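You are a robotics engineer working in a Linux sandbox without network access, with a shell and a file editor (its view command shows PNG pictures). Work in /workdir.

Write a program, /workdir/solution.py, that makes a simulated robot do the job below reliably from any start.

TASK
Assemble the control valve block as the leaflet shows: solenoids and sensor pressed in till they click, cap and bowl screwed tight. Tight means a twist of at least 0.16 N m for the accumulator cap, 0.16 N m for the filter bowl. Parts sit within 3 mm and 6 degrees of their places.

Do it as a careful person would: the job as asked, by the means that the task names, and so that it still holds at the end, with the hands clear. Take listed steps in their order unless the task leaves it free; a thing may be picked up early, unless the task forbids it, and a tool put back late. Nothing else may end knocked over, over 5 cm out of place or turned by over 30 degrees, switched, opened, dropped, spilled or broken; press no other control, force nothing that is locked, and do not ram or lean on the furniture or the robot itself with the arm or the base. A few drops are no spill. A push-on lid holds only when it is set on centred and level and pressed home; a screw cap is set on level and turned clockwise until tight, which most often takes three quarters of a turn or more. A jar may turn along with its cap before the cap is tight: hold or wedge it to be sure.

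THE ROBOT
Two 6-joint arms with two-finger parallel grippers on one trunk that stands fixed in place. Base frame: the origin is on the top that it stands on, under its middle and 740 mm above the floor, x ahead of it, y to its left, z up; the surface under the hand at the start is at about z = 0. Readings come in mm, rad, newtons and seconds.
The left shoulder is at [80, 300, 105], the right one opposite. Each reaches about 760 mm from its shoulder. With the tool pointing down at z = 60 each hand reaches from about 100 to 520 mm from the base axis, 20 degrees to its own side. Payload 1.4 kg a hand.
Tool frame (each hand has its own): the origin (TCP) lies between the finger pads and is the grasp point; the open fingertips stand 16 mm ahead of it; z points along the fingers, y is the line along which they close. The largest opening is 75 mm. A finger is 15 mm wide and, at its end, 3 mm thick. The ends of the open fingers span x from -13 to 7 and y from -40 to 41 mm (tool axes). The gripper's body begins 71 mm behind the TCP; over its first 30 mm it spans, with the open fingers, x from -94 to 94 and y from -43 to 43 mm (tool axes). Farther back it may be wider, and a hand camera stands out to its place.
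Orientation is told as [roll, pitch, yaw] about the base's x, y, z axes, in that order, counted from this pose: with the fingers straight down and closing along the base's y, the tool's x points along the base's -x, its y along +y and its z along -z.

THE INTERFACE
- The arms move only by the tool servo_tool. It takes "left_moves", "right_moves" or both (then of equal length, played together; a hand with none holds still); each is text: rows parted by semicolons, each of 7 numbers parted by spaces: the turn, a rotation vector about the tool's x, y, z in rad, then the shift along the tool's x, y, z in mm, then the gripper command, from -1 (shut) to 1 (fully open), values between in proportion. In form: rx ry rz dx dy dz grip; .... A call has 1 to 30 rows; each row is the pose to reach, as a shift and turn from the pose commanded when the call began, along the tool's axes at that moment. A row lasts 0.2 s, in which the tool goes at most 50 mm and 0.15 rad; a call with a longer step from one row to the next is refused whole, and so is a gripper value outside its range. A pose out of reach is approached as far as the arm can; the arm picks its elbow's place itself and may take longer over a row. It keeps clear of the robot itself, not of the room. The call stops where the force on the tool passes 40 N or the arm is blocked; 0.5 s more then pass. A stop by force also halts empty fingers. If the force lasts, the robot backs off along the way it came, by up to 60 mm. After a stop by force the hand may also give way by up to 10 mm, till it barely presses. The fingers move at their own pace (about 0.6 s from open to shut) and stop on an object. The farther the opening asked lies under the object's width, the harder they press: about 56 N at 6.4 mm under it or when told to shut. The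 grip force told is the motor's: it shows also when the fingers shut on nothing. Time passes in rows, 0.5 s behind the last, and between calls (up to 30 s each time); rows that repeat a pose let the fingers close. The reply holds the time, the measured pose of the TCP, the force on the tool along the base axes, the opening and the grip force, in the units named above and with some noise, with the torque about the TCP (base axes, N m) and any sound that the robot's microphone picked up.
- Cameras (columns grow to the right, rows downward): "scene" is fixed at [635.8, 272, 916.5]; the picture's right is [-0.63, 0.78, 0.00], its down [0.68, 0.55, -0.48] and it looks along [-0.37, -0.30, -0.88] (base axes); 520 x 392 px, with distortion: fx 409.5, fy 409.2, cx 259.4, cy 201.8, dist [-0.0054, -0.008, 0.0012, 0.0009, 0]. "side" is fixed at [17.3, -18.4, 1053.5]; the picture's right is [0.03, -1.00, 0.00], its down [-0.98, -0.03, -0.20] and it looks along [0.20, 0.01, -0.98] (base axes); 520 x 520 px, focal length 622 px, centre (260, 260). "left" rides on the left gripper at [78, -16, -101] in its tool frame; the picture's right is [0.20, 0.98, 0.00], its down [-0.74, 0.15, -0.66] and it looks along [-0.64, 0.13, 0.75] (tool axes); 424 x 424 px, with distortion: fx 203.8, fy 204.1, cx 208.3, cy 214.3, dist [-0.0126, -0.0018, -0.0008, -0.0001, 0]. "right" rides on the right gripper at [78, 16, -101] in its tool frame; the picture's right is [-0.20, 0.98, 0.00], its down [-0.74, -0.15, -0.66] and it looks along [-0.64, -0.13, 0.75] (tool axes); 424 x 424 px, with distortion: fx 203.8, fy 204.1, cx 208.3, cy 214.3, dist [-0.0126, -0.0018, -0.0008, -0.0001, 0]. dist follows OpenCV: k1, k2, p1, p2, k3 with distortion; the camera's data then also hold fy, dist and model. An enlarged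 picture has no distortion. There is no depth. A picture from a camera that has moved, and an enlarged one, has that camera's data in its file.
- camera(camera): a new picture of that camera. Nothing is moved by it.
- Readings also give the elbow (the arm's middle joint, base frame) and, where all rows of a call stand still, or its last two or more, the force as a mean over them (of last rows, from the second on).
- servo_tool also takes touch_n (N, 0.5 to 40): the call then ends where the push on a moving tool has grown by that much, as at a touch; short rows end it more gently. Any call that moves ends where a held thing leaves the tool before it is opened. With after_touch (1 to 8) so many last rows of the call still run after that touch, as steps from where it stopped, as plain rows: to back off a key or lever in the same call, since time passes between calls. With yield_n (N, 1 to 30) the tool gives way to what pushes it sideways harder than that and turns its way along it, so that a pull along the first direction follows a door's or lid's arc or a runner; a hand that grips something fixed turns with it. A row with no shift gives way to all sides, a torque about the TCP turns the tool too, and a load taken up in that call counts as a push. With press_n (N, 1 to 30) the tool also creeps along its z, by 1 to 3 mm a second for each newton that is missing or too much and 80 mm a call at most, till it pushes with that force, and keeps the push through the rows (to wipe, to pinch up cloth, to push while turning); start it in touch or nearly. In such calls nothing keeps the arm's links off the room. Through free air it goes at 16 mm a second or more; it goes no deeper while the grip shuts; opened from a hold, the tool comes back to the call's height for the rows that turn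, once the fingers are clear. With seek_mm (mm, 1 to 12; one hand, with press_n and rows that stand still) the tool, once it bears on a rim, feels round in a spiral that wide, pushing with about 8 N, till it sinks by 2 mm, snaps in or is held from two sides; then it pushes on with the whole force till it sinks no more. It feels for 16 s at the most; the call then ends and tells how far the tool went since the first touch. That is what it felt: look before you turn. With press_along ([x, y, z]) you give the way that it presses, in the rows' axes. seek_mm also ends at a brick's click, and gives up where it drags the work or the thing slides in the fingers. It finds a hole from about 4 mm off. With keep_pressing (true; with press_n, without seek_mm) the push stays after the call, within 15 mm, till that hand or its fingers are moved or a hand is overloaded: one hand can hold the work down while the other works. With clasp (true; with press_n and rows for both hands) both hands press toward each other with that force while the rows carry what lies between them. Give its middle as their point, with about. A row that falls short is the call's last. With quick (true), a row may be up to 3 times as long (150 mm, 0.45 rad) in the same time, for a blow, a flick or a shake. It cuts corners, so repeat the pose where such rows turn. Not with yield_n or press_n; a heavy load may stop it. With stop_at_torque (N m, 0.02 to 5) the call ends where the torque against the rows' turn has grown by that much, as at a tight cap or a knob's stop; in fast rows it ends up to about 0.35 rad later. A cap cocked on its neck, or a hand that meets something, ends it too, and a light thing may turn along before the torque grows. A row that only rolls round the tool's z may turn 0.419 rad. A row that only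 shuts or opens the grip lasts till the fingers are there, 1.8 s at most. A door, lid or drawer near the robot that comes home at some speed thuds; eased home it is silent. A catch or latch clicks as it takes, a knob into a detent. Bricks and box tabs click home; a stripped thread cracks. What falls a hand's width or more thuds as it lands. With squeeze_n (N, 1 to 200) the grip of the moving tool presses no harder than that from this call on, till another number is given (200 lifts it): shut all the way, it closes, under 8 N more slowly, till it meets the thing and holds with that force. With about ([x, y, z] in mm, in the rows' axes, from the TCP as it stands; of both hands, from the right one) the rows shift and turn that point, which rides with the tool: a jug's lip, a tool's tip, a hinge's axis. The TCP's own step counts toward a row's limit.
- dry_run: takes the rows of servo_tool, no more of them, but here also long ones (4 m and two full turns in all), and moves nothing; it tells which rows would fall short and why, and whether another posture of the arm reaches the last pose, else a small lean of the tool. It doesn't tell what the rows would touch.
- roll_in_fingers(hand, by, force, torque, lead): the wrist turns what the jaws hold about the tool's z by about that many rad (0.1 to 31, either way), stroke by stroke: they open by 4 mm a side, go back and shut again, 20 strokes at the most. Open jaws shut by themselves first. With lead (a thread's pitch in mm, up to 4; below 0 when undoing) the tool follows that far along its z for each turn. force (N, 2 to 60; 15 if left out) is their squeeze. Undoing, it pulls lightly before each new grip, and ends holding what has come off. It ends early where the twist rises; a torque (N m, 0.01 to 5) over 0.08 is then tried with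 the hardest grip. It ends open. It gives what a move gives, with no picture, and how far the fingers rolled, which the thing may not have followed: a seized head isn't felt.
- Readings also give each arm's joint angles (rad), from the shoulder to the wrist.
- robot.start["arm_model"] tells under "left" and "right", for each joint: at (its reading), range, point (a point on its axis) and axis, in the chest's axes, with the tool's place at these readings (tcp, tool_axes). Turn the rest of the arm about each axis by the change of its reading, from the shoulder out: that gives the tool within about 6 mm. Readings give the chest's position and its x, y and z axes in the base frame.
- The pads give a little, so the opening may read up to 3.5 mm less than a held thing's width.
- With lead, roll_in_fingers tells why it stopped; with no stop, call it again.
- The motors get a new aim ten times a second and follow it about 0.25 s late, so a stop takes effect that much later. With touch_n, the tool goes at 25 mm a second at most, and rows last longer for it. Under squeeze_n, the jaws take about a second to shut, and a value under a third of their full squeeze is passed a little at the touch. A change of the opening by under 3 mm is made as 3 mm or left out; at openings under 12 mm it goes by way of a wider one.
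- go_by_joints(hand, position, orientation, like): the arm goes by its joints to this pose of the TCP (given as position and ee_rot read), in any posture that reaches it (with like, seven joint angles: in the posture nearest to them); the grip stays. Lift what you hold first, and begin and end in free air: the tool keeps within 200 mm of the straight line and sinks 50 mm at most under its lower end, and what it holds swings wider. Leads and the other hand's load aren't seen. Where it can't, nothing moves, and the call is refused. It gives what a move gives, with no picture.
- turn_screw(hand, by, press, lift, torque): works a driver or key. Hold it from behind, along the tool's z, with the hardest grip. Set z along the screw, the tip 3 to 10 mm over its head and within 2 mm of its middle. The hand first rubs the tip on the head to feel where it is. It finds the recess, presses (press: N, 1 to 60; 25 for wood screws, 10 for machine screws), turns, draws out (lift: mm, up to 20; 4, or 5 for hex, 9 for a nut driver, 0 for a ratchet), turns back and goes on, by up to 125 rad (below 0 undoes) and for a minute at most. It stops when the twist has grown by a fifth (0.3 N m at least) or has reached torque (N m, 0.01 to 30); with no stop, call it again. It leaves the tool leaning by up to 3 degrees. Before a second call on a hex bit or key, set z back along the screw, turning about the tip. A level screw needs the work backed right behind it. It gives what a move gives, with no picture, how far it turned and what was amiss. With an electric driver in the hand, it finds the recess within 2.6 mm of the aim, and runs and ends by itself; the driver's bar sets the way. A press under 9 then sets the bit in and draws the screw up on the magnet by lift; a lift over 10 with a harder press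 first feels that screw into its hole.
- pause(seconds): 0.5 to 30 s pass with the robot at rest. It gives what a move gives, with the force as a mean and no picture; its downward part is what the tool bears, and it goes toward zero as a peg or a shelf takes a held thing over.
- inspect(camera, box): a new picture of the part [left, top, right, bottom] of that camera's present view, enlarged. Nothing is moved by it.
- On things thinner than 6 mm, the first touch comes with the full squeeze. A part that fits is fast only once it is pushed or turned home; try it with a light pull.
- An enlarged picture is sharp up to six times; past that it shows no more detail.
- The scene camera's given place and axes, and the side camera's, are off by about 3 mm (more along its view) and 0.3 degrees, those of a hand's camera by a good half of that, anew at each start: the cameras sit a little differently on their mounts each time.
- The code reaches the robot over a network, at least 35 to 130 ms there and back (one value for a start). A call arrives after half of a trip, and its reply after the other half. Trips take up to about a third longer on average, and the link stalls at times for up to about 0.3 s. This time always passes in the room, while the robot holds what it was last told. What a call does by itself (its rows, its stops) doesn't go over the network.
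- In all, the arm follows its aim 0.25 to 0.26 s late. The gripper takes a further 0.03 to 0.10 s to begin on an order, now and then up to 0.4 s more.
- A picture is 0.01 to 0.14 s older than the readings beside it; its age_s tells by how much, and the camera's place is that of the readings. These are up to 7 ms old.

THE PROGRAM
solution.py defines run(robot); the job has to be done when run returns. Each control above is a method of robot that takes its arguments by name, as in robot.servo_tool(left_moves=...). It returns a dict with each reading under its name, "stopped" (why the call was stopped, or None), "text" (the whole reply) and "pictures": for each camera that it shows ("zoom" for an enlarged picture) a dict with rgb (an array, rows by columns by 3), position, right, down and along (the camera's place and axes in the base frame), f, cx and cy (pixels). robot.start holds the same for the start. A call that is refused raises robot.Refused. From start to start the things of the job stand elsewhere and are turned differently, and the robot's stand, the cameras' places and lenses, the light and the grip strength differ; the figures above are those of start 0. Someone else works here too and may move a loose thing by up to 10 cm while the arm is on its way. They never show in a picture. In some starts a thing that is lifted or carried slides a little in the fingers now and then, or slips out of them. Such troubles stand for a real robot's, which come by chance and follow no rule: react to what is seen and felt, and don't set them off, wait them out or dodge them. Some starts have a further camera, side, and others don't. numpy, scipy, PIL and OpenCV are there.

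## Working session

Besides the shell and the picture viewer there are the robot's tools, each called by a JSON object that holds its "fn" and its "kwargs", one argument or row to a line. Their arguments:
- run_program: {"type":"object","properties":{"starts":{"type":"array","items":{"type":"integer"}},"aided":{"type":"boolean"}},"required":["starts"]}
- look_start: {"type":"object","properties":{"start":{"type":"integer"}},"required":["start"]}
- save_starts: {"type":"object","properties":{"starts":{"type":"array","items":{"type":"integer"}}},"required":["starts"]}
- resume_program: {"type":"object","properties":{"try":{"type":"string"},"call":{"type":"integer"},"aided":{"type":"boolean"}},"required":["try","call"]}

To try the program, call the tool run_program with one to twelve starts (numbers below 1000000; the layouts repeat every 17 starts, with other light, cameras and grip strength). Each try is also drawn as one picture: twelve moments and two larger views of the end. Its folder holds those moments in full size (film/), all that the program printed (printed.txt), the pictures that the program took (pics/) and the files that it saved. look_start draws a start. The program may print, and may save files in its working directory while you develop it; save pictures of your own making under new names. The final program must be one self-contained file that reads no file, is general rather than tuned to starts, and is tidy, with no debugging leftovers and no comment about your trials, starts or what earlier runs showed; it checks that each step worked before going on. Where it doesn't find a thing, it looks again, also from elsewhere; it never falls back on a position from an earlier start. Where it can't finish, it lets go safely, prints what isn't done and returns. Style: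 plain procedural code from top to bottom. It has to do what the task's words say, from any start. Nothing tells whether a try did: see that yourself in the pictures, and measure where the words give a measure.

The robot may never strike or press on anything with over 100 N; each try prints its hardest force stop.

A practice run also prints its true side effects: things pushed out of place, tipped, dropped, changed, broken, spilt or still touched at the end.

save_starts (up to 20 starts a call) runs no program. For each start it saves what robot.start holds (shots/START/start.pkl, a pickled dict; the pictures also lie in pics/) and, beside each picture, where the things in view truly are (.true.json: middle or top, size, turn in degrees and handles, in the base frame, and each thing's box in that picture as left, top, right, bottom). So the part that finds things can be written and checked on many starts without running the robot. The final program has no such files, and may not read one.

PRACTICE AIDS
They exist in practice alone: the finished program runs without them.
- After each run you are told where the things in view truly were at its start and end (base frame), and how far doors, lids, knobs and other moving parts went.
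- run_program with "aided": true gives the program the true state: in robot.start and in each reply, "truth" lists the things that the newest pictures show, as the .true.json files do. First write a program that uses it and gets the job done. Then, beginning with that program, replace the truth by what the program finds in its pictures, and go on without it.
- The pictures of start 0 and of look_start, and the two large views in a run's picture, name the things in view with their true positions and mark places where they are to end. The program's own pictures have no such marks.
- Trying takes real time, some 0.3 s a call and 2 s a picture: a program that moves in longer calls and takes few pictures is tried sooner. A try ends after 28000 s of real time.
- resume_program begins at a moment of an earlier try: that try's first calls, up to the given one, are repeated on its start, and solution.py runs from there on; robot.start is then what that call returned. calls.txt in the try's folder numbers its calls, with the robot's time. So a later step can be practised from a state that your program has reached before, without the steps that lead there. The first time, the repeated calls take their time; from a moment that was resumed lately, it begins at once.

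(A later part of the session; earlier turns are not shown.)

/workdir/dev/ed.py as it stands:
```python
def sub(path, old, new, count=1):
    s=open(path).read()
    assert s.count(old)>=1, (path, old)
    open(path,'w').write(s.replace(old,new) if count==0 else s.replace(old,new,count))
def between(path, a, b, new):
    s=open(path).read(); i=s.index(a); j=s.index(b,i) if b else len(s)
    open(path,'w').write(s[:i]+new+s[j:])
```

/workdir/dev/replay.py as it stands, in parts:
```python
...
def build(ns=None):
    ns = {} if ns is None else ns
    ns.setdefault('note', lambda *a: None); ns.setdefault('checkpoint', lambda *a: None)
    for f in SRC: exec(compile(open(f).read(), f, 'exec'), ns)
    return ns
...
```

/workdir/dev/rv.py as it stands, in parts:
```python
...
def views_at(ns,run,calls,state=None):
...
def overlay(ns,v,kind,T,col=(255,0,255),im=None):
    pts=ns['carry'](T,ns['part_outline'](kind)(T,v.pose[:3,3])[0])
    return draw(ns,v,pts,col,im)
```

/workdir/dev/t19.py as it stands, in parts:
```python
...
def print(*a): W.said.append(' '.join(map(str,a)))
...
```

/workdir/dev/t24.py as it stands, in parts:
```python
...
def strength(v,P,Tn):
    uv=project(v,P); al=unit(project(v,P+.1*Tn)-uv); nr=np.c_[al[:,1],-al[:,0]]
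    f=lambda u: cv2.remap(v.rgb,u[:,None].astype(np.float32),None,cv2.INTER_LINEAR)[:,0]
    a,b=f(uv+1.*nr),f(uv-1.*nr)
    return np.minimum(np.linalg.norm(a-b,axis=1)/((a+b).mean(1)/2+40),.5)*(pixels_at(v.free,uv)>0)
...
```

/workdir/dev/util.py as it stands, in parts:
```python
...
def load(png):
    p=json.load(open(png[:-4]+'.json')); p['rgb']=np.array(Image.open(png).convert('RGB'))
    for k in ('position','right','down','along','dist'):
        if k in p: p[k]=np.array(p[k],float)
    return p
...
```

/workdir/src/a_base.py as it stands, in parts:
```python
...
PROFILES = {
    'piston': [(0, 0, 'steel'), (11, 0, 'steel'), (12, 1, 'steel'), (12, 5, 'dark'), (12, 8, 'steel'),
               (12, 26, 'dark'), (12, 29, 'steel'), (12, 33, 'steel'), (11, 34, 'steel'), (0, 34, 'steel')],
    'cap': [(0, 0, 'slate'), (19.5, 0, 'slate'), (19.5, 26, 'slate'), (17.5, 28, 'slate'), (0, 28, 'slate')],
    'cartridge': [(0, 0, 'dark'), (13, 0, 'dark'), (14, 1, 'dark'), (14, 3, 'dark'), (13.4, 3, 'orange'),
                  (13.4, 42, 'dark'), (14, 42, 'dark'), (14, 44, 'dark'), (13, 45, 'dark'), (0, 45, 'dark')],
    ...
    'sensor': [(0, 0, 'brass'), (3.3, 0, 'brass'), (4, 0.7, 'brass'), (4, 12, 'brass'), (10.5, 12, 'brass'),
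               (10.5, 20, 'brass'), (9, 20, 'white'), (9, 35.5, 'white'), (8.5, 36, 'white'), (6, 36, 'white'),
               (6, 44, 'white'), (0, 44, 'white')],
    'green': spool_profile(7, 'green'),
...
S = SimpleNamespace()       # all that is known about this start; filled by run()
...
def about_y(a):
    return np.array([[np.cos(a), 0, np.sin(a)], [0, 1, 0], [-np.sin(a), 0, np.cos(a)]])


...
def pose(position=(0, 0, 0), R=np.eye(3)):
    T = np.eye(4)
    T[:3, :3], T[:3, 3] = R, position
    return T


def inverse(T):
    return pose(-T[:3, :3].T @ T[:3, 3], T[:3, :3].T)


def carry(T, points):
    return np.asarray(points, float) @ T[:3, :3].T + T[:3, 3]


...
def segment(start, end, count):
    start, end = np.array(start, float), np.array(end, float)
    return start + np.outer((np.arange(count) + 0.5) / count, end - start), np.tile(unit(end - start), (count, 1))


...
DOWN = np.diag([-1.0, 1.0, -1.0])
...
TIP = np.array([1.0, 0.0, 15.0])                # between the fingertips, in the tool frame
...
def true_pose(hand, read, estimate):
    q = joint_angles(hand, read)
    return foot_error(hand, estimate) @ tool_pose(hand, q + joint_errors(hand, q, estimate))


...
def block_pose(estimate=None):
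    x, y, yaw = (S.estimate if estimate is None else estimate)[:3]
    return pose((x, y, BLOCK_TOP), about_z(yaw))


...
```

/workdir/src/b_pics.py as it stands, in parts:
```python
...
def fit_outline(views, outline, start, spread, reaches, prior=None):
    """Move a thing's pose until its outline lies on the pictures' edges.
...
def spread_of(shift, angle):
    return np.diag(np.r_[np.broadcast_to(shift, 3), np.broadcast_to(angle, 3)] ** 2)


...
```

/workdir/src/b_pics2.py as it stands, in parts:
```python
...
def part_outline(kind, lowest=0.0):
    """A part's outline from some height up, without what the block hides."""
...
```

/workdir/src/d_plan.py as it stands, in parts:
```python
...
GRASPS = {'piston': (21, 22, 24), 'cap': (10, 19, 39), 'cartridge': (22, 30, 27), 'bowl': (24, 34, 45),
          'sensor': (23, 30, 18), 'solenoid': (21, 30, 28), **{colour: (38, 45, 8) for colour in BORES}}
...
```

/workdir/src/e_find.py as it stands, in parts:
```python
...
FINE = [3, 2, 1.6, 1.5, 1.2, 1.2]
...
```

```bash
cd /workdir; PYTHONPATH=dev python3 - <<'E'
from ed import *
between('src/a_base.py','    outline = [(0, 0), (r - 1, 0)','    return [(a, z, colour)','''    outline = [(0, 0), (r - 1, 0), (r, 1), (r, 8), (3, 8), (3, 13), (r, 13), (r, 19), (3, 19), (3, 24), (r, 24),
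               (r, 32), (4, 32), (4, 55), (3, 56), (0, 56)]
''')
between('src/a_base.py',"    'solenoid': [(0, 0, 'olive')","}\nRADIUS","""    'solenoid': [(0, 0, 'olive'), (9.5, 0, 'olive'), (10.5, 1, 'olive'), (10.5, 6, 'olive'), (14, 6, 'olive'),
                 (14, 35.5, 'dark'), (14, 43, 'dark'), (13, 44, 'dark'), (7, 44, 'dark'), (7, 53, 'dark'),
                 (5.5, 53, 'dark'), (0, 53, 'dark')],
""")
E
cd dev; cat >> t24.py <<'E'
    for (r,z0,_),(r1,z1,_) in zip(PROFILES[kind],PROFILES[kind][1:]):
        if r==r1 and r and z1-z0>2:
            drs=np.arange(-2,2.1,.25); M=np.zeros(len(drs))
            for v,T,_ in ds:
                eye=carry(inverse(T),v.pose[:3,3]); away,heading=np.hypot(*eye[:2]),np.arctan2(eye[1],eye[0])
                for i,dr in enumerate(drs):
                  for a in heading+np.arccos(min(1,(r+dr)/away))*np.array([1,-1]):
                    x,y=(r+dr)*np.cos(a),(r+dr)*np.sin(a); P,Tn=segment((x,y,z0),(x,y,z1),12)
                    M[i]+=strength(v,carry(T,P),Tn@T[:3,:3].T).mean()/2/len(ds)
            print('   side r %.1f z %.1f-%.1f: %.2f best r %.2f: %.2f'%(r,z0,z1,M[8],r+drs[M.argmax()],M.max()))
E
python3 t24.py blue  yellow  cartridge solenoid sensor
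python3 - <<'E'
from rv import *
ns=build(globals())
data=pickle.load(open('/tmp/close.pkl','rb')); ims=[]
for kind,idx in (('solenoid',(1,2)),('cartridge',(1,)),('piston',None),('green',None)):
    ds=[d for d in data if d[2]==kind]
    fits=[]
    for d in ds:
        v=d[3]; v.rgb=v.rgb.astype(np.float32); S.estimate=d[6]
        fits.append(fit_outline([(v,v.free)],part_outline(kind),d[4],spread_of([3,3,2],[.004,.004,1e-4]),FINE))
    for i in idx or [np.argmin([f.share for f in fits])]:
        v=ds[i][3]; print(ds[i][:3],fits[i].share)
        ims.append(np.vstack([cv2.resize(np.clip(v.rgb*1.3,0,255).astype(np.uint8),(400,400)),cv2.resize(overlay(ns,v,kind,fits[i].pose),(400,400),interpolation=cv2.INTER_AREA)]))
Image.fromarray(np.hstack(ims)).save('/tmp/sp.png')
E
```

```text
blue [0.95 0.95 0.96 0.96 0.96 0.97 0.97 0.98 0.99]
   r 8.0 z 1.0: 0.42; best r 8.00 z 1.00: 0.42; same z r 8.00: 0.42
   r 8.0 z 8.0: 0.33; best r 8.00 z 8.00: 0.33; same z r 8.00: 0.33
   r 3.0 z 8.0: 0.10; best r 4.50 z 9.00: 0.26; same z r 3.50: 0.25
   r 8.0 z 13.0: 0.33; best r 8.00 z 13.00: 0.33; same z r 8.00: 0.33
   r 8.0 z 19.0: 0.31; best r 8.00 z 19.00: 0.31; same z r 8.00: 0.31
   r 3.0 z 19.0: 0.19; best r 5.00 z 19.25: 0.25; same z r 4.75: 0.25
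   r 8.0 z 24.0: 0.34; best r 8.00 z 24.00: 0.34; same z r 8.00: 0.34
   r 8.0 z 32.0: 0.46; best r 8.00 z 32.00: 0.46; same z r 8.00: 0.46
   r 4.0 z 32.0: 0.30; best r 4.00 z 32.00: 0.30; same z r 4.00: 0.30
   r 4.0 z 55.0: 0.46; best r 4.00 z 55.00: 0.46; same z r 4.00: 0.46
   r 3.0 z 56.0: 0.41; best r 4.00 z 55.00: 0.45; same z r 3.00: 0.41
   side r 8.0 z 1.0-8.0: 0.39 best r 8.00: 0.39
   side r 3.0 z 8.0-13.0: 0.05 best r 5.00: 0.05
   side r 8.0 z 13.0-19.0: 0.49 best r 8.00: 0.49
   side r 3.0 z 19.0-24.0: 0.05 best r 4.25: 0.06
   side r 8.0 z 24.0-32.0: 0.49 best r 8.00: 0.49
   side r 4.0 z 32.0-55.0: 0.44 best r 4.00: 0.44
yellow [0.88 0.91 0.93 0.94 0.96 0.96 0.96 0.97 0.97]
   r 6.0 z 1.0: 0.02; best r 6.25 z 0.00: 0.03; same z r 6.75: 0.03
   r 6.0 z 8.0: 0.05; best r 4.00 z 9.00: 0.10; same z r 4.00: 0.07
   r 3.0 z 8.0: 0.11; best r 2.75 z 9.00: 0.27; same z r 2.00: 0.23
   r 6.0 z 13.0: 0.27; best r 6.00 z 14.00: 0.43; same z r 5.50: 0.31
   r 6.0 z 19.0: 0.35; best r 6.00 z 19.00: 0.35; same z r 6.00: 0.35
   r 3.0 z 19.0: 0.10; best r 3.75 z 19.25: 0.22; same z r 3.50: 0.21
   r 6.0 z 24.0: 0.30; best r 6.00 z 24.00: 0.30; same z r 6.00: 0.30
   r 6.0 z 32.0: 0.34; best r 6.00 z 32.00: 0.34; same z r 6.00: 0.34
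   r 4.0 z 32.0: 0.15; best r 6.00 z 32.00: 0.29; same z r 6.00: 0.29
   r 4.0 z 55.0: 0.42; best r 4.00 z 55.00: 0.42; same z r 4.00: 0.42
   r 3.0 z 56.0: 0.40; best r 4.00 z 55.00: 0.41; same z r 3.00: 0.40
   side r 6.0 z 1.0-8.0: 0.01 best r 4.25: 0.07
   side r 3.0 z 8.0-13.0: 0.07 best r 5.00: 0.18
   side r 6.0 z 13.0-19.0: 0.50 best r 6.00: 0.50
   side r 3.0 z 19.0-24.0: 0.04 best r 5.00: 0.10
   side r 6.0 z 24.0-32.0: 0.40 best r 6.00: 0.40
   side r 4.0 z 32.0-55.0: 0.37 best r 4.00: 0.37
cartridge [0.64 0.65 0.68 0.68 0.69 0.71 0.73 0.73 0.73 0.73 0.77 0.8 ]
   r 14.0 z 1.0: 0.43; best r 14.00 z 1.00: 0.43; same z r 14.00: 0.43
   r 14.0 z 3.0: 0.37; best r 14.00 z 3.00: 0.37; same z r 14.00: 0.37
   r 13.4 z 3.0: 0.18; best r 13.90 z 2.75: 0.38; same z r 13.90: 0.34
   r 14.0 z 42.0: 0.47; best r 14.00 z 42.00: 0.47; same z r 14.00: 0.47
   r 14.0 z 44.0: 0.40; best r 14.00 z 44.00: 0.40; same z r 14.00: 0.40
   r 13.0 z 45.0: 0.34; best r 14.00 z 44.00: 0.39; same z r 13.00: 0.34
   side r 13.4 z 3.0-42.0: 0.19 best r 13.90: 0.39
solenoid [0.7  0.7  0.72 0.73 0.74 0.75 0.75 0.75 0.75 0.75 0.76 0.76 0.76 0.77 0.77 0.77 0.77 0.77 0.77 0.78 0.78 0.78 0.79 0.79 0.79 0.81 0.82 0.83 0.83 0.83 0.83 0.84 0.84 0.84 0.85 0.87]
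   r 9.5 z 0.0: 0.28; best r 8.50 z 0.50: 0.49; same z r 8.00: 0.46
   r 10.5 z 1.0: 0.32; best r 10.00 z 0.25: 0.38; same z r 10.75: 0.33
   r 14.0 z 6.0: 0.31; best r 14.00 z 6.00: 0.31; same z r 14.00: 0.31
   r 14.0 z 35.5: 0.48; best r 14.25 z 36.00: 0.49; same z r 14.00: 0.48
   r 14.0 z 43.0: 0.30; best r 14.25 z 43.00: 0.39; same z r 14.25: 0.39
   r 13.0 z 44.0: 0.12; best r 14.25 z 43.00: 0.40; same z r 13.50: 0.17
   r 7.0 z 44.0: 0.32; best r 7.00 z 44.00: 0.32; same z r 7.00: 0.32
   r 7.0 z 53.0: 0.39; best r 5.50 z 53.00: 0.49; same z r 5.50: 0.49
   r 5.5 z 53.0: 0.49; best r 5.50 z 53.00: 0.49; same z r 5.50: 0.49
   side r 10.5 z 1.0-6.0: 0.02 best r 12.50: 0.04
   side r 14.0 z 6.0-35.5: 0.26 best r 14.00: 0.26
   side r 14.0 z 35.5-43.0: 0.45 best r 14.25: 0.47
   side r 7.0 z 44.0-53.0: 0.26 best r 7.00: 0.26
sensor [0.78 0.8  0.83 0.85 0.85 0.85 0.87 0.87 0.87 0.87 0.87 0.88 0.88 0.89 0.89]
   r 4.0 z 0.7: 0.18; best r 4.00 z 0.95: 0.21; same z r 3.75: 0.19
   r 10.5 z 12.0: 0.29; best r 10.50 z 12.00: 0.29; same z r 10.50: 0.29
   r 10.5 z 20.0: 0.44; best r 10.50 z 20.00: 0.44; same z r 10.50: 0.44
   r 9.0 z 20.0: 0.38; best r 10.50 z 20.00: 0.46; same z r 10.50: 0.46
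   r 9.0 z 35.5: 0.29; best r 9.00 z 35.25: 0.32; same z r 9.00: 0.29
   r 8.5 z 36.0: 0.14; best r 9.00 z 35.25: 0.32; same z r 8.75: 0.19
   r 6.0 z 36.0: 0.17; best r 5.75 z 35.75: 0.17; same z r 6.00: 0.17
   r 6.0 z 44.0: 0.40; best r 6.00 z 44.00: 0.40; same z r 6.00: 0.40
   side r 4.0 z 0.7-12.0: 0.06 best r 4.00: 0.06
   side r 10.5 z 12.0-20.0: 0.34 best r 10.50: 0.34
   side r 9.0 z 20.0-35.5: 0.40 best r 9.00: 0.40
   side r 6.0 z 36.0-44.0: 0.23 best r 6.00: 0.23
('019_start18', 646, 'solenoid') 0.7871621621621622
('019_start18', 650, 'solenoid') 0.7664473684210527
('019_start18', 253, 'cartridge') 0.7306273062730627
('019_start23', 64, 'piston') 0.4490566037735849
('019_start18', 495, 'green') 0.7265917602996255
```

View /tmp/sp.png

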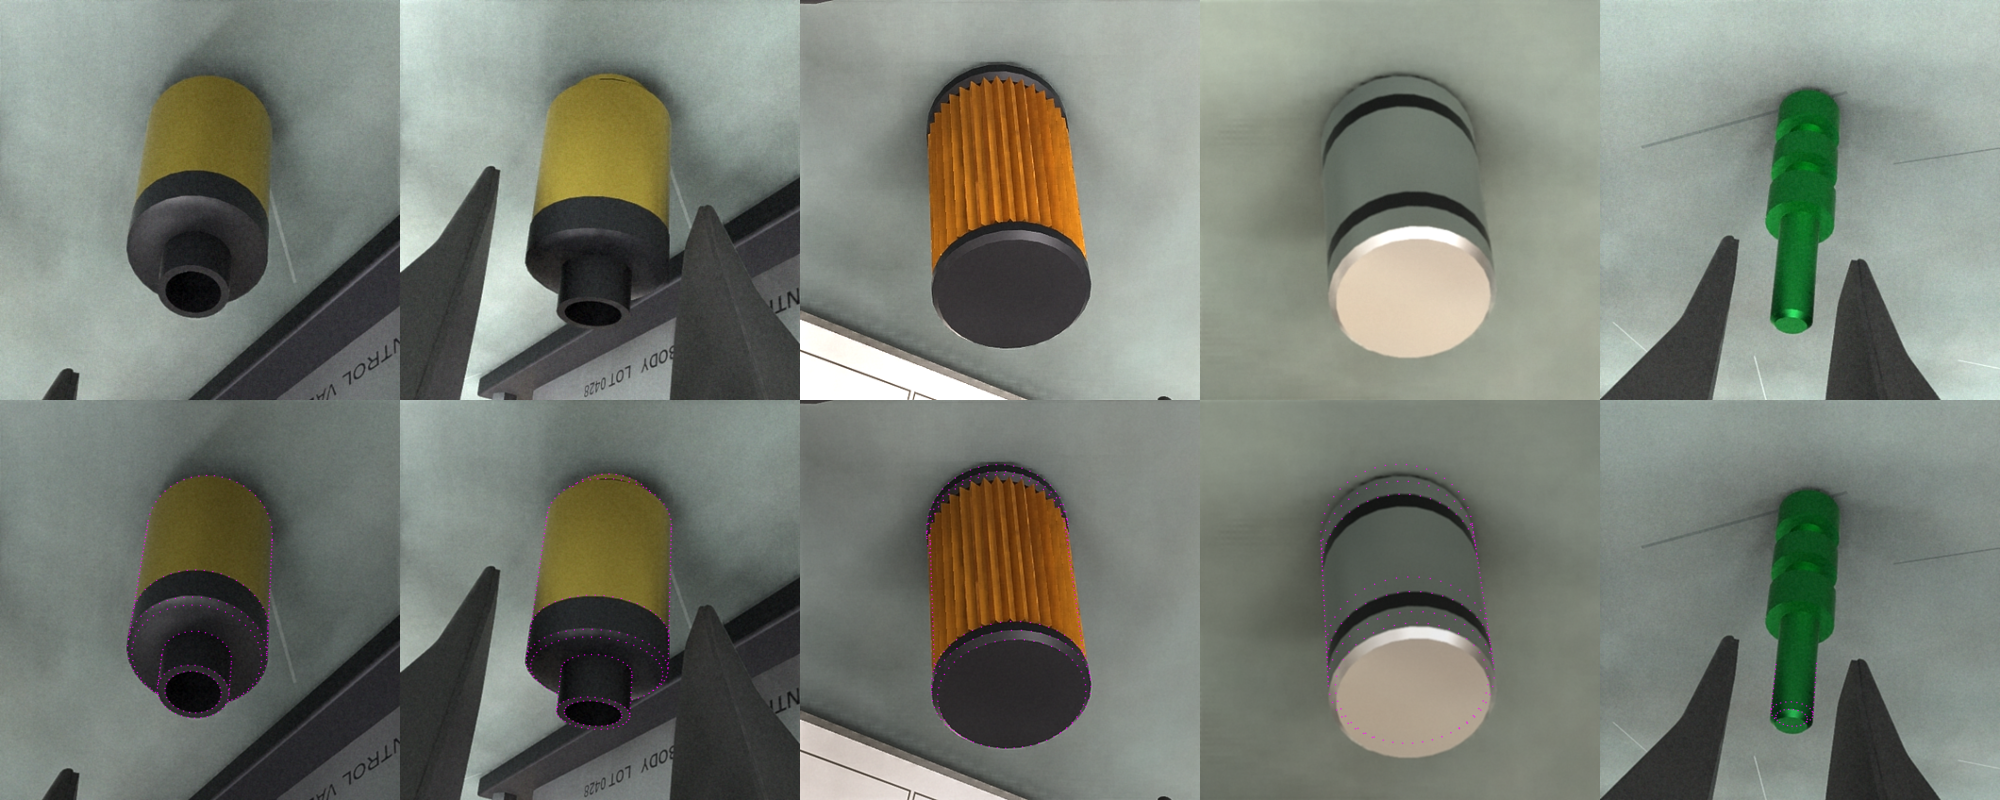

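```bash
cd /workdir; PYTHONPATH=dev python3 - <<'E'
from ed import *
between('src/a_base.py','    outline = [(0, 0), (r - 1, 0)','    return [(a, z, colour)','''    outline = [(0, 0), (r - 1, 0), (r, 1), (r, 8), (3.5, 8), (3.5, 13), (r, 13), (r, 19), (3.5, 19), (3.5, 24), (r, 24),
               (r, 32), (4, 32), (4, 55), (3, 56), (0, 56)]
''')
between('src/a_base.py',"    'solenoid': [(0, 0, 'olive')","}\nRADIUS","""    'solenoid': [(0, 0, 'olive'), (9.5, 0, 'olive'), (10.5, 1, 'olive'), (10.5, 6, 'olive'), (14, 6, 'olive'),
                 (14, 36, 'dark'), (14, 43.5, 'dark'), (7, 43.5, 'dark'), (7, 53, 'dark'), (5.5, 53, 'dark'),
                 (0, 53, 'dark')],
""")
between('src/a_base.py',"    'cartridge': [","    'bowl'","""    'cartridge': [(0, 0, 'dark'), (13, 0, 'dark'), (14, 1, 'dark'), (14, 3, 'orange'), (14, 42, 'dark'),
                  (14, 44, 'dark'), (13, 45, 'dark'), (0, 45, 'dark')],
""")
sub('src/a_base.py',"(9, 35.5, 'white'), (8.5, 36, 'white'), (6, 36, 'white'),\n               (6, 44, 'white')","(9, 35.5, 'white'), (6, 35.5, 'white'), (6, 44, 'white')")
E
cd dev; python3 t24.py  cartridge solenoid sensor red
```

```text
cartridge [0.73 0.76 0.81 0.84 0.86 0.87 0.88 0.88 0.89 0.89 0.9  0.91]
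   r 14.0 z 1.0: 0.45; best r 14.00 z 1.00: 0.45; same z r 14.00: 0.45
   r 14.0 z 3.0: 0.38; best r 14.00 z 3.00: 0.38; same z r 14.00: 0.38
   r 14.0 z 42.0: 0.48; best r 14.00 z 42.00: 0.48; same z r 14.00: 0.48
   r 14.0 z 44.0: 0.41; best r 14.00 z 44.00: 0.41; same z r 14.00: 0.41
   r 13.0 z 45.0: 0.34; best r 14.00 z 44.00: 0.39; same z r 13.00: 0.34
   side r 14.0 z 3.0-42.0: 0.32 best r 13.75: 0.42
solenoid [0.66 0.67 0.67 0.68 0.68 0.68 0.69 0.7  0.7  0.71 0.71 0.71 0.71 0.72 0.72 0.74 0.74 0.74 0.74 0.74 0.74 0.75 0.75 0.75 0.76 0.77 0.78 0.79 0.79 0.8  0.81 0.81 0.81 0.81 0.82 0.83]
   r 9.5 z 0.0: 0.41; best r 8.75 z 1.00: 0.48; same z r 7.75: 0.45
   r 10.5 z 1.0: 0.36; best r 10.00 z 0.25: 0.36; same z r 10.50: 0.36
   r 14.0 z 6.0: 0.28; best r 14.00 z 6.25: 0.29; same z r 14.00: 0.28
   r 14.0 z 36.0: 0.32; best r 14.25 z 36.00: 0.48; same z r 14.25: 0.48
   r 14.0 z 43.5: 0.25; best r 14.25 z 43.00: 0.40; same z r 14.00: 0.25
   r 7.0 z 43.5: 0.15; best r 7.00 z 44.00: 0.31; same z r 6.75: 0.26
   r 7.0 z 53.0: 0.39; best r 5.50 z 53.00: 0.48; same z r 5.50: 0.48
   r 5.5 z 53.0: 0.48; best r 5.50 z 53.00: 0.48; same z r 5.50: 0.48
   side r 10.5 z 1.0-6.0: 0.02 best r 12.50: 0.04
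   side r 14.0 z 6.0-36.0: 0.27 best r 14.00: 0.27
   side r 14.0 z 36.0-43.5: 0.43 best r 14.25: 0.47
   side r 7.0 z 43.5-53.0: 0.25 best r 7.00: 0.25
sensor [0.82 0.82 0.87 0.87 0.88 0.89 0.89 0.89 0.89 0.9  0.9  0.9  0.91 0.91 0.92]
   r 4.0 z 0.7: 0.18; best r 4.00 z 0.95: 0.21; same z r 3.75: 0.19
   r 10.5 z 12.0: 0.30; best r 10.50 z 12.00: 0.30; same z r 10.50: 0.30
   r 10.5 z 20.0: 0.44; best r 10.50 z 20.00: 0.44; same z r 10.50: 0.44
   r 9.0 z 20.0: 0.38; best r 10.50 z 20.00: 0.46; same z r 10.50: 0.46
   r 9.0 z 35.5: 0.29; best r 9.00 z 35.25: 0.32; same z r 9.00: 0.29
   r 6.0 z 35.5: 0.06; best r 5.75 z 35.75: 0.17; same z r 5.50: 0.13
   r 6.0 z 44.0: 0.40; best r 6.00 z 44.00: 0.40; same z r 6.00: 0.40
   side r 4.0 z 0.7-12.0: 0.06 best r 4.00: 0.06
   side r 10.5 z 12.0-20.0: 0.34 best r 10.50: 0.34
   side r 9.0 z 20.0-35.5: 0.40 best r 9.00: 0.40
   side r 6.0 z 35.5-44.0: 0.22 best r 6.00: 0.22
red [0.89 0.9  0.91 0.92 0.92 0.93 0.94 0.94 0.95]
   r 5.0 z 1.0: 0.02; best r 3.25 z 0.00: 0.03; same z r 4.00: 0.03
   r 5.0 z 8.0: 0.04; best r 3.00 z 9.00: 0.11; same z r 3.00: 0.07
   r 3.5 z 8.0: 0.04; best r 1.50 z 8.75: 0.20; same z r 1.50: 0.18
   r 5.0 z 13.0: 0.24; best r 5.00 z 14.00: 0.42; same z r 4.50: 0.33
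   r 5.0 z 19.0: 0.37; best r 5.00 z 19.00: 0.37; same z r 5.00: 0.37
   r 3.5 z 19.0: 0.07; best r 5.00 z 19.00: 0.35; same z r 5.00: 0.35
   r 5.0 z 24.0: 0.37; best r 5.00 z 24.00: 0.37; same z r 5.00: 0.37
   r 5.0 z 32.0: 0.41; best r 5.00 z 32.00: 0.41; same z r 5.00: 0.41
   r 4.0 z 32.0: 0.27; best r 5.00 z 32.00: 0.38; same z r 5.00: 0.38
   r 4.0 z 55.0: 0.44; best r 4.00 z 55.00: 0.44; same z r 4.00: 0.44
   r 3.0 z 56.0: 0.40; best r 4.00 z 55.00: 0.44; same z r 3.00: 0.40
   side r 5.0 z 1.0-8.0: 0.01 best r 3.00: 0.04
   side r 3.5 z 8.0-13.0: 0.14 best r 4.50: 0.23
   side r 5.0 z 13.0-19.0: 0.49 best r 5.00: 0.49
   side r 3.5 z 19.0-24.0: 0.07 best r 4.75: 0.43
   side r 5.0 z 24.0-32.0: 0.49 best r 5.00: 0.49
   side r 4.0 z 32.0-55.0: 0.45 best r 4.00: 0.45
```

```bash
cd /workdir; PYTHONPATH=dev python3 - <<'E'
from ed import *
between('src/a_base.py','    outline = [(0, 0), (r - 1, 0)','    return [(a, z, colour)','''    outline = [(0, 0), (r - 1, 0), (r, 1), (r, 8), (3, 8), (3, 13), (r, 13), (r, 19), (3, 19), (3, 24), (r, 24),
               (r, 32), (4, 32), (4, 55), (3, 56), (0, 56)]
''')
between('src/a_base.py',"    'solenoid': [(0, 0, 'olive')","}\nRADIUS","""    'solenoid': [(0, 0, 'olive'), (9.5, 0, 'olive'), (10.5, 1, 'olive'), (10.5, 6, 'olive'), (14, 6, 'olive'),
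                 (14, 36, 'dark'), (14.25, 36, 'dark'), (14.25, 43, 'dark'), (7, 44, 'dark'), (7, 53, 'dark'),
                 (5.5, 53, 'dark'), (0, 53, 'dark')],
""")
sub('src/a_base.py',"(14, 3, 'orange'), (14, 42, 'dark'),","(13.9, 3, 'orange'), (13.9, 42, 'dark'),")
sub('src/a_base.py',"(9, 35.5, 'white'), (6, 35.5, 'white')","(9, 35.3, 'white'), (6, 36, 'white')")
E
cd dev; python3 t24.py  cartridge solenoid sensor  | grep -v "^   side"
cat > t25.py <<'E'
"""refit the hold in given calls"""
from rv import *
ns=build(globals())
np.set_printoptions(precision=2,suppress=True,linewidth=250)
run='../runs/'+sys.argv[1]; ims=[]
for arg in sys.argv[2:]:
    kind,n=arg.split(':'); n=int(n)
    v=views_at(ns,run,[n])[n]; tool=true_pose(v.hand,v.read,S.estimate)
    best=None
    for lean in np.arange(.1,.7,.07):
      for dz in (-6,-3,0,3,6):
       for dx in (-3,0,3):
        R=tool[:3,:3]@about_y(lean)@DOWN; R=R if R[2,2]>(tool[:3,:3]@about_y(-lean)@DOWN)[2,2] else tool[:3,:3]@about_y(-lean)@DOWN
        T=pose(carry(tool,TIP+[dx,0,0])-(GRASPS[kind][0]+dz)*R[:,2],R)
        f=fit_outline([(v,v.free)],part_outline(kind),T,spread_of(2,.05),FINE)
        if best is None or f.share*f.matched>best.share*best.matched: best=f
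    H=inverse(tool)@best.pose
    print(n,kind,'share %.2f'%best.share,best.matched,'axis',best.pose[:2,2]*57.3,'hold',H[:3,3],H[:3,2]*57.3,'foot in block',carry(inverse(block_pose()),best.pose[:3,3]))
    ims.append(cv2.resize(overlay(ns,v,kind,best.pose),(600,600),interpolation=cv2.INTER_AREA))
while len(ims)%3: ims.append(ims[0]*0)
Image.fromarray(np.vstack([np.hstack(ims[i:i+3]) for i in range(0,len(ims),3)])).save('/tmp/sp.png')
E
python3 t25.py 019_start21 red:539 red:545 red:577 yellow:653 yellow:661 yellow:698
```

```text
cartridge [0.87 0.89 0.89 0.9  0.92 0.92 0.94 0.94 0.94 0.95 0.96 0.98]
   r 14.0 z 1.0: 0.45; best r 14.00 z 1.00: 0.45; same z r 14.00: 0.45
   r 13.9 z 3.0: 0.34; best r 13.90 z 2.75: 0.37; same z r 13.90: 0.34
   r 13.9 z 42.0: 0.47; best r 13.90 z 42.00: 0.47; same z r 13.90: 0.47
   r 14.0 z 44.0: 0.41; best r 14.00 z 44.00: 0.41; same z r 14.00: 0.41
   r 13.0 z 45.0: 0.33; best r 14.00 z 44.00: 0.40; same z r 13.00: 0.33
solenoid [0.85 0.86 0.86 0.86 0.87 0.87 0.87 0.87 0.87 0.88 0.89 0.89 0.9  0.9  0.9  0.9  0.91 0.91 0.92 0.92 0.92 0.93 0.93 0.93 0.93 0.93 0.93 0.94 0.94 0.94 0.94 0.94 0.94 0.94 0.95 0.96]
   r 9.5 z 0.0: 0.41; best r 9.00 z 1.00: 0.50; same z r 7.75: 0.48
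   r 10.5 z 1.0: 0.37; best r 10.50 z 1.00: 0.37; same z r 10.50: 0.37
   r 14.0 z 6.0: 0.29; best r 14.00 z 6.25: 0.30; same z r 14.00: 0.29
   r 14.0 z 36.0: 0.35; best r 14.25 z 36.00: 0.50; same z r 14.25: 0.50
   r 14.2 z 36.0: 0.49; best r 14.25 z 36.00: 0.49; same z r 14.25: 0.49
   r 14.2 z 43.0: 0.40; best r 14.25 z 43.00: 0.40; same z r 14.25: 0.40
   r 7.0 z 44.0: 0.32; best r 7.00 z 44.00: 0.32; same z r 7.00: 0.32
   r 7.0 z 53.0: 0.39; best r 5.50 z 53.00: 0.48; same z r 5.50: 0.48
   r 5.5 z 53.0: 0.48; best r 5.50 z 53.00: 0.48; same z r 5.50: 0.48
sensor [0.86 0.91 0.91 0.93 0.93 0.94 0.95 0.95 0.95 0.95 0.96 0.96 0.96 0.97 0.97]
   r 4.0 z 0.7: 0.18; best r 4.00 z 0.95: 0.21; same z r 3.75: 0.19
   r 10.5 z 12.0: 0.29; best r 10.50 z 12.00: 0.29; same z r 10.50: 0.29
   r 10.5 z 20.0: 0.44; best r 10.50 z 20.00: 0.44; same z r 10.50: 0.44
   r 9.0 z 20.0: 0.38; best r 10.50 z 20.00: 0.46; same z r 10.50: 0.46
   r 9.0 z 35.3: 0.32; best r 9.00 z 35.30: 0.32; same z r 9.00: 0.32
   r 6.0 z 36.0: 0.17; best r 6.00 z 36.00: 0.17; same z r 6.00: 0.17
   r 6.0 z 44.0: 0.40; best r 6.00 z 44.00: 0.40; same z r 6.00: 0.40
539 red share 0.94 159 axis [ 0.08 -0.01] hold [15.42 -0.34 51.22] [-20.9   -0.02 -53.35] foot in block [-48.83 324.81 -15.25]
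545 red share 0.89 150 axis [ 3.65 -3.02] hold [15.32  0.07 50.72] [-20.71   0.11 -53.42] foot in block [-33.31  29.08   7.52]
577 red share 0.90 152 axis [ 3.35 -2.35] hold [15.19  0.07 50.96] [-20.67   0.09 -53.44] foot in block [-34.09  27.62   8.92]
653 yellow share 0.85 144 axis [ 0.32 -0.02] hold [15.6   0.   49.66] [-20.52  -0.01 -53.5 ] foot in block [-50.56 285.13 -14.17]
661 yellow share 0.82 141 axis [-3.09  4.91] hold [15.44  0.34 49.74] [-20.48   0.16 -53.52] foot in block [-29.69 -81.78   7.95]
698 yellow share 0.84 144 axis [-2.65  3.86] hold [15.66  0.38 49.84] [-20.99   0.17 -53.32] foot in block [-29.72 -81.63   7.66]
```

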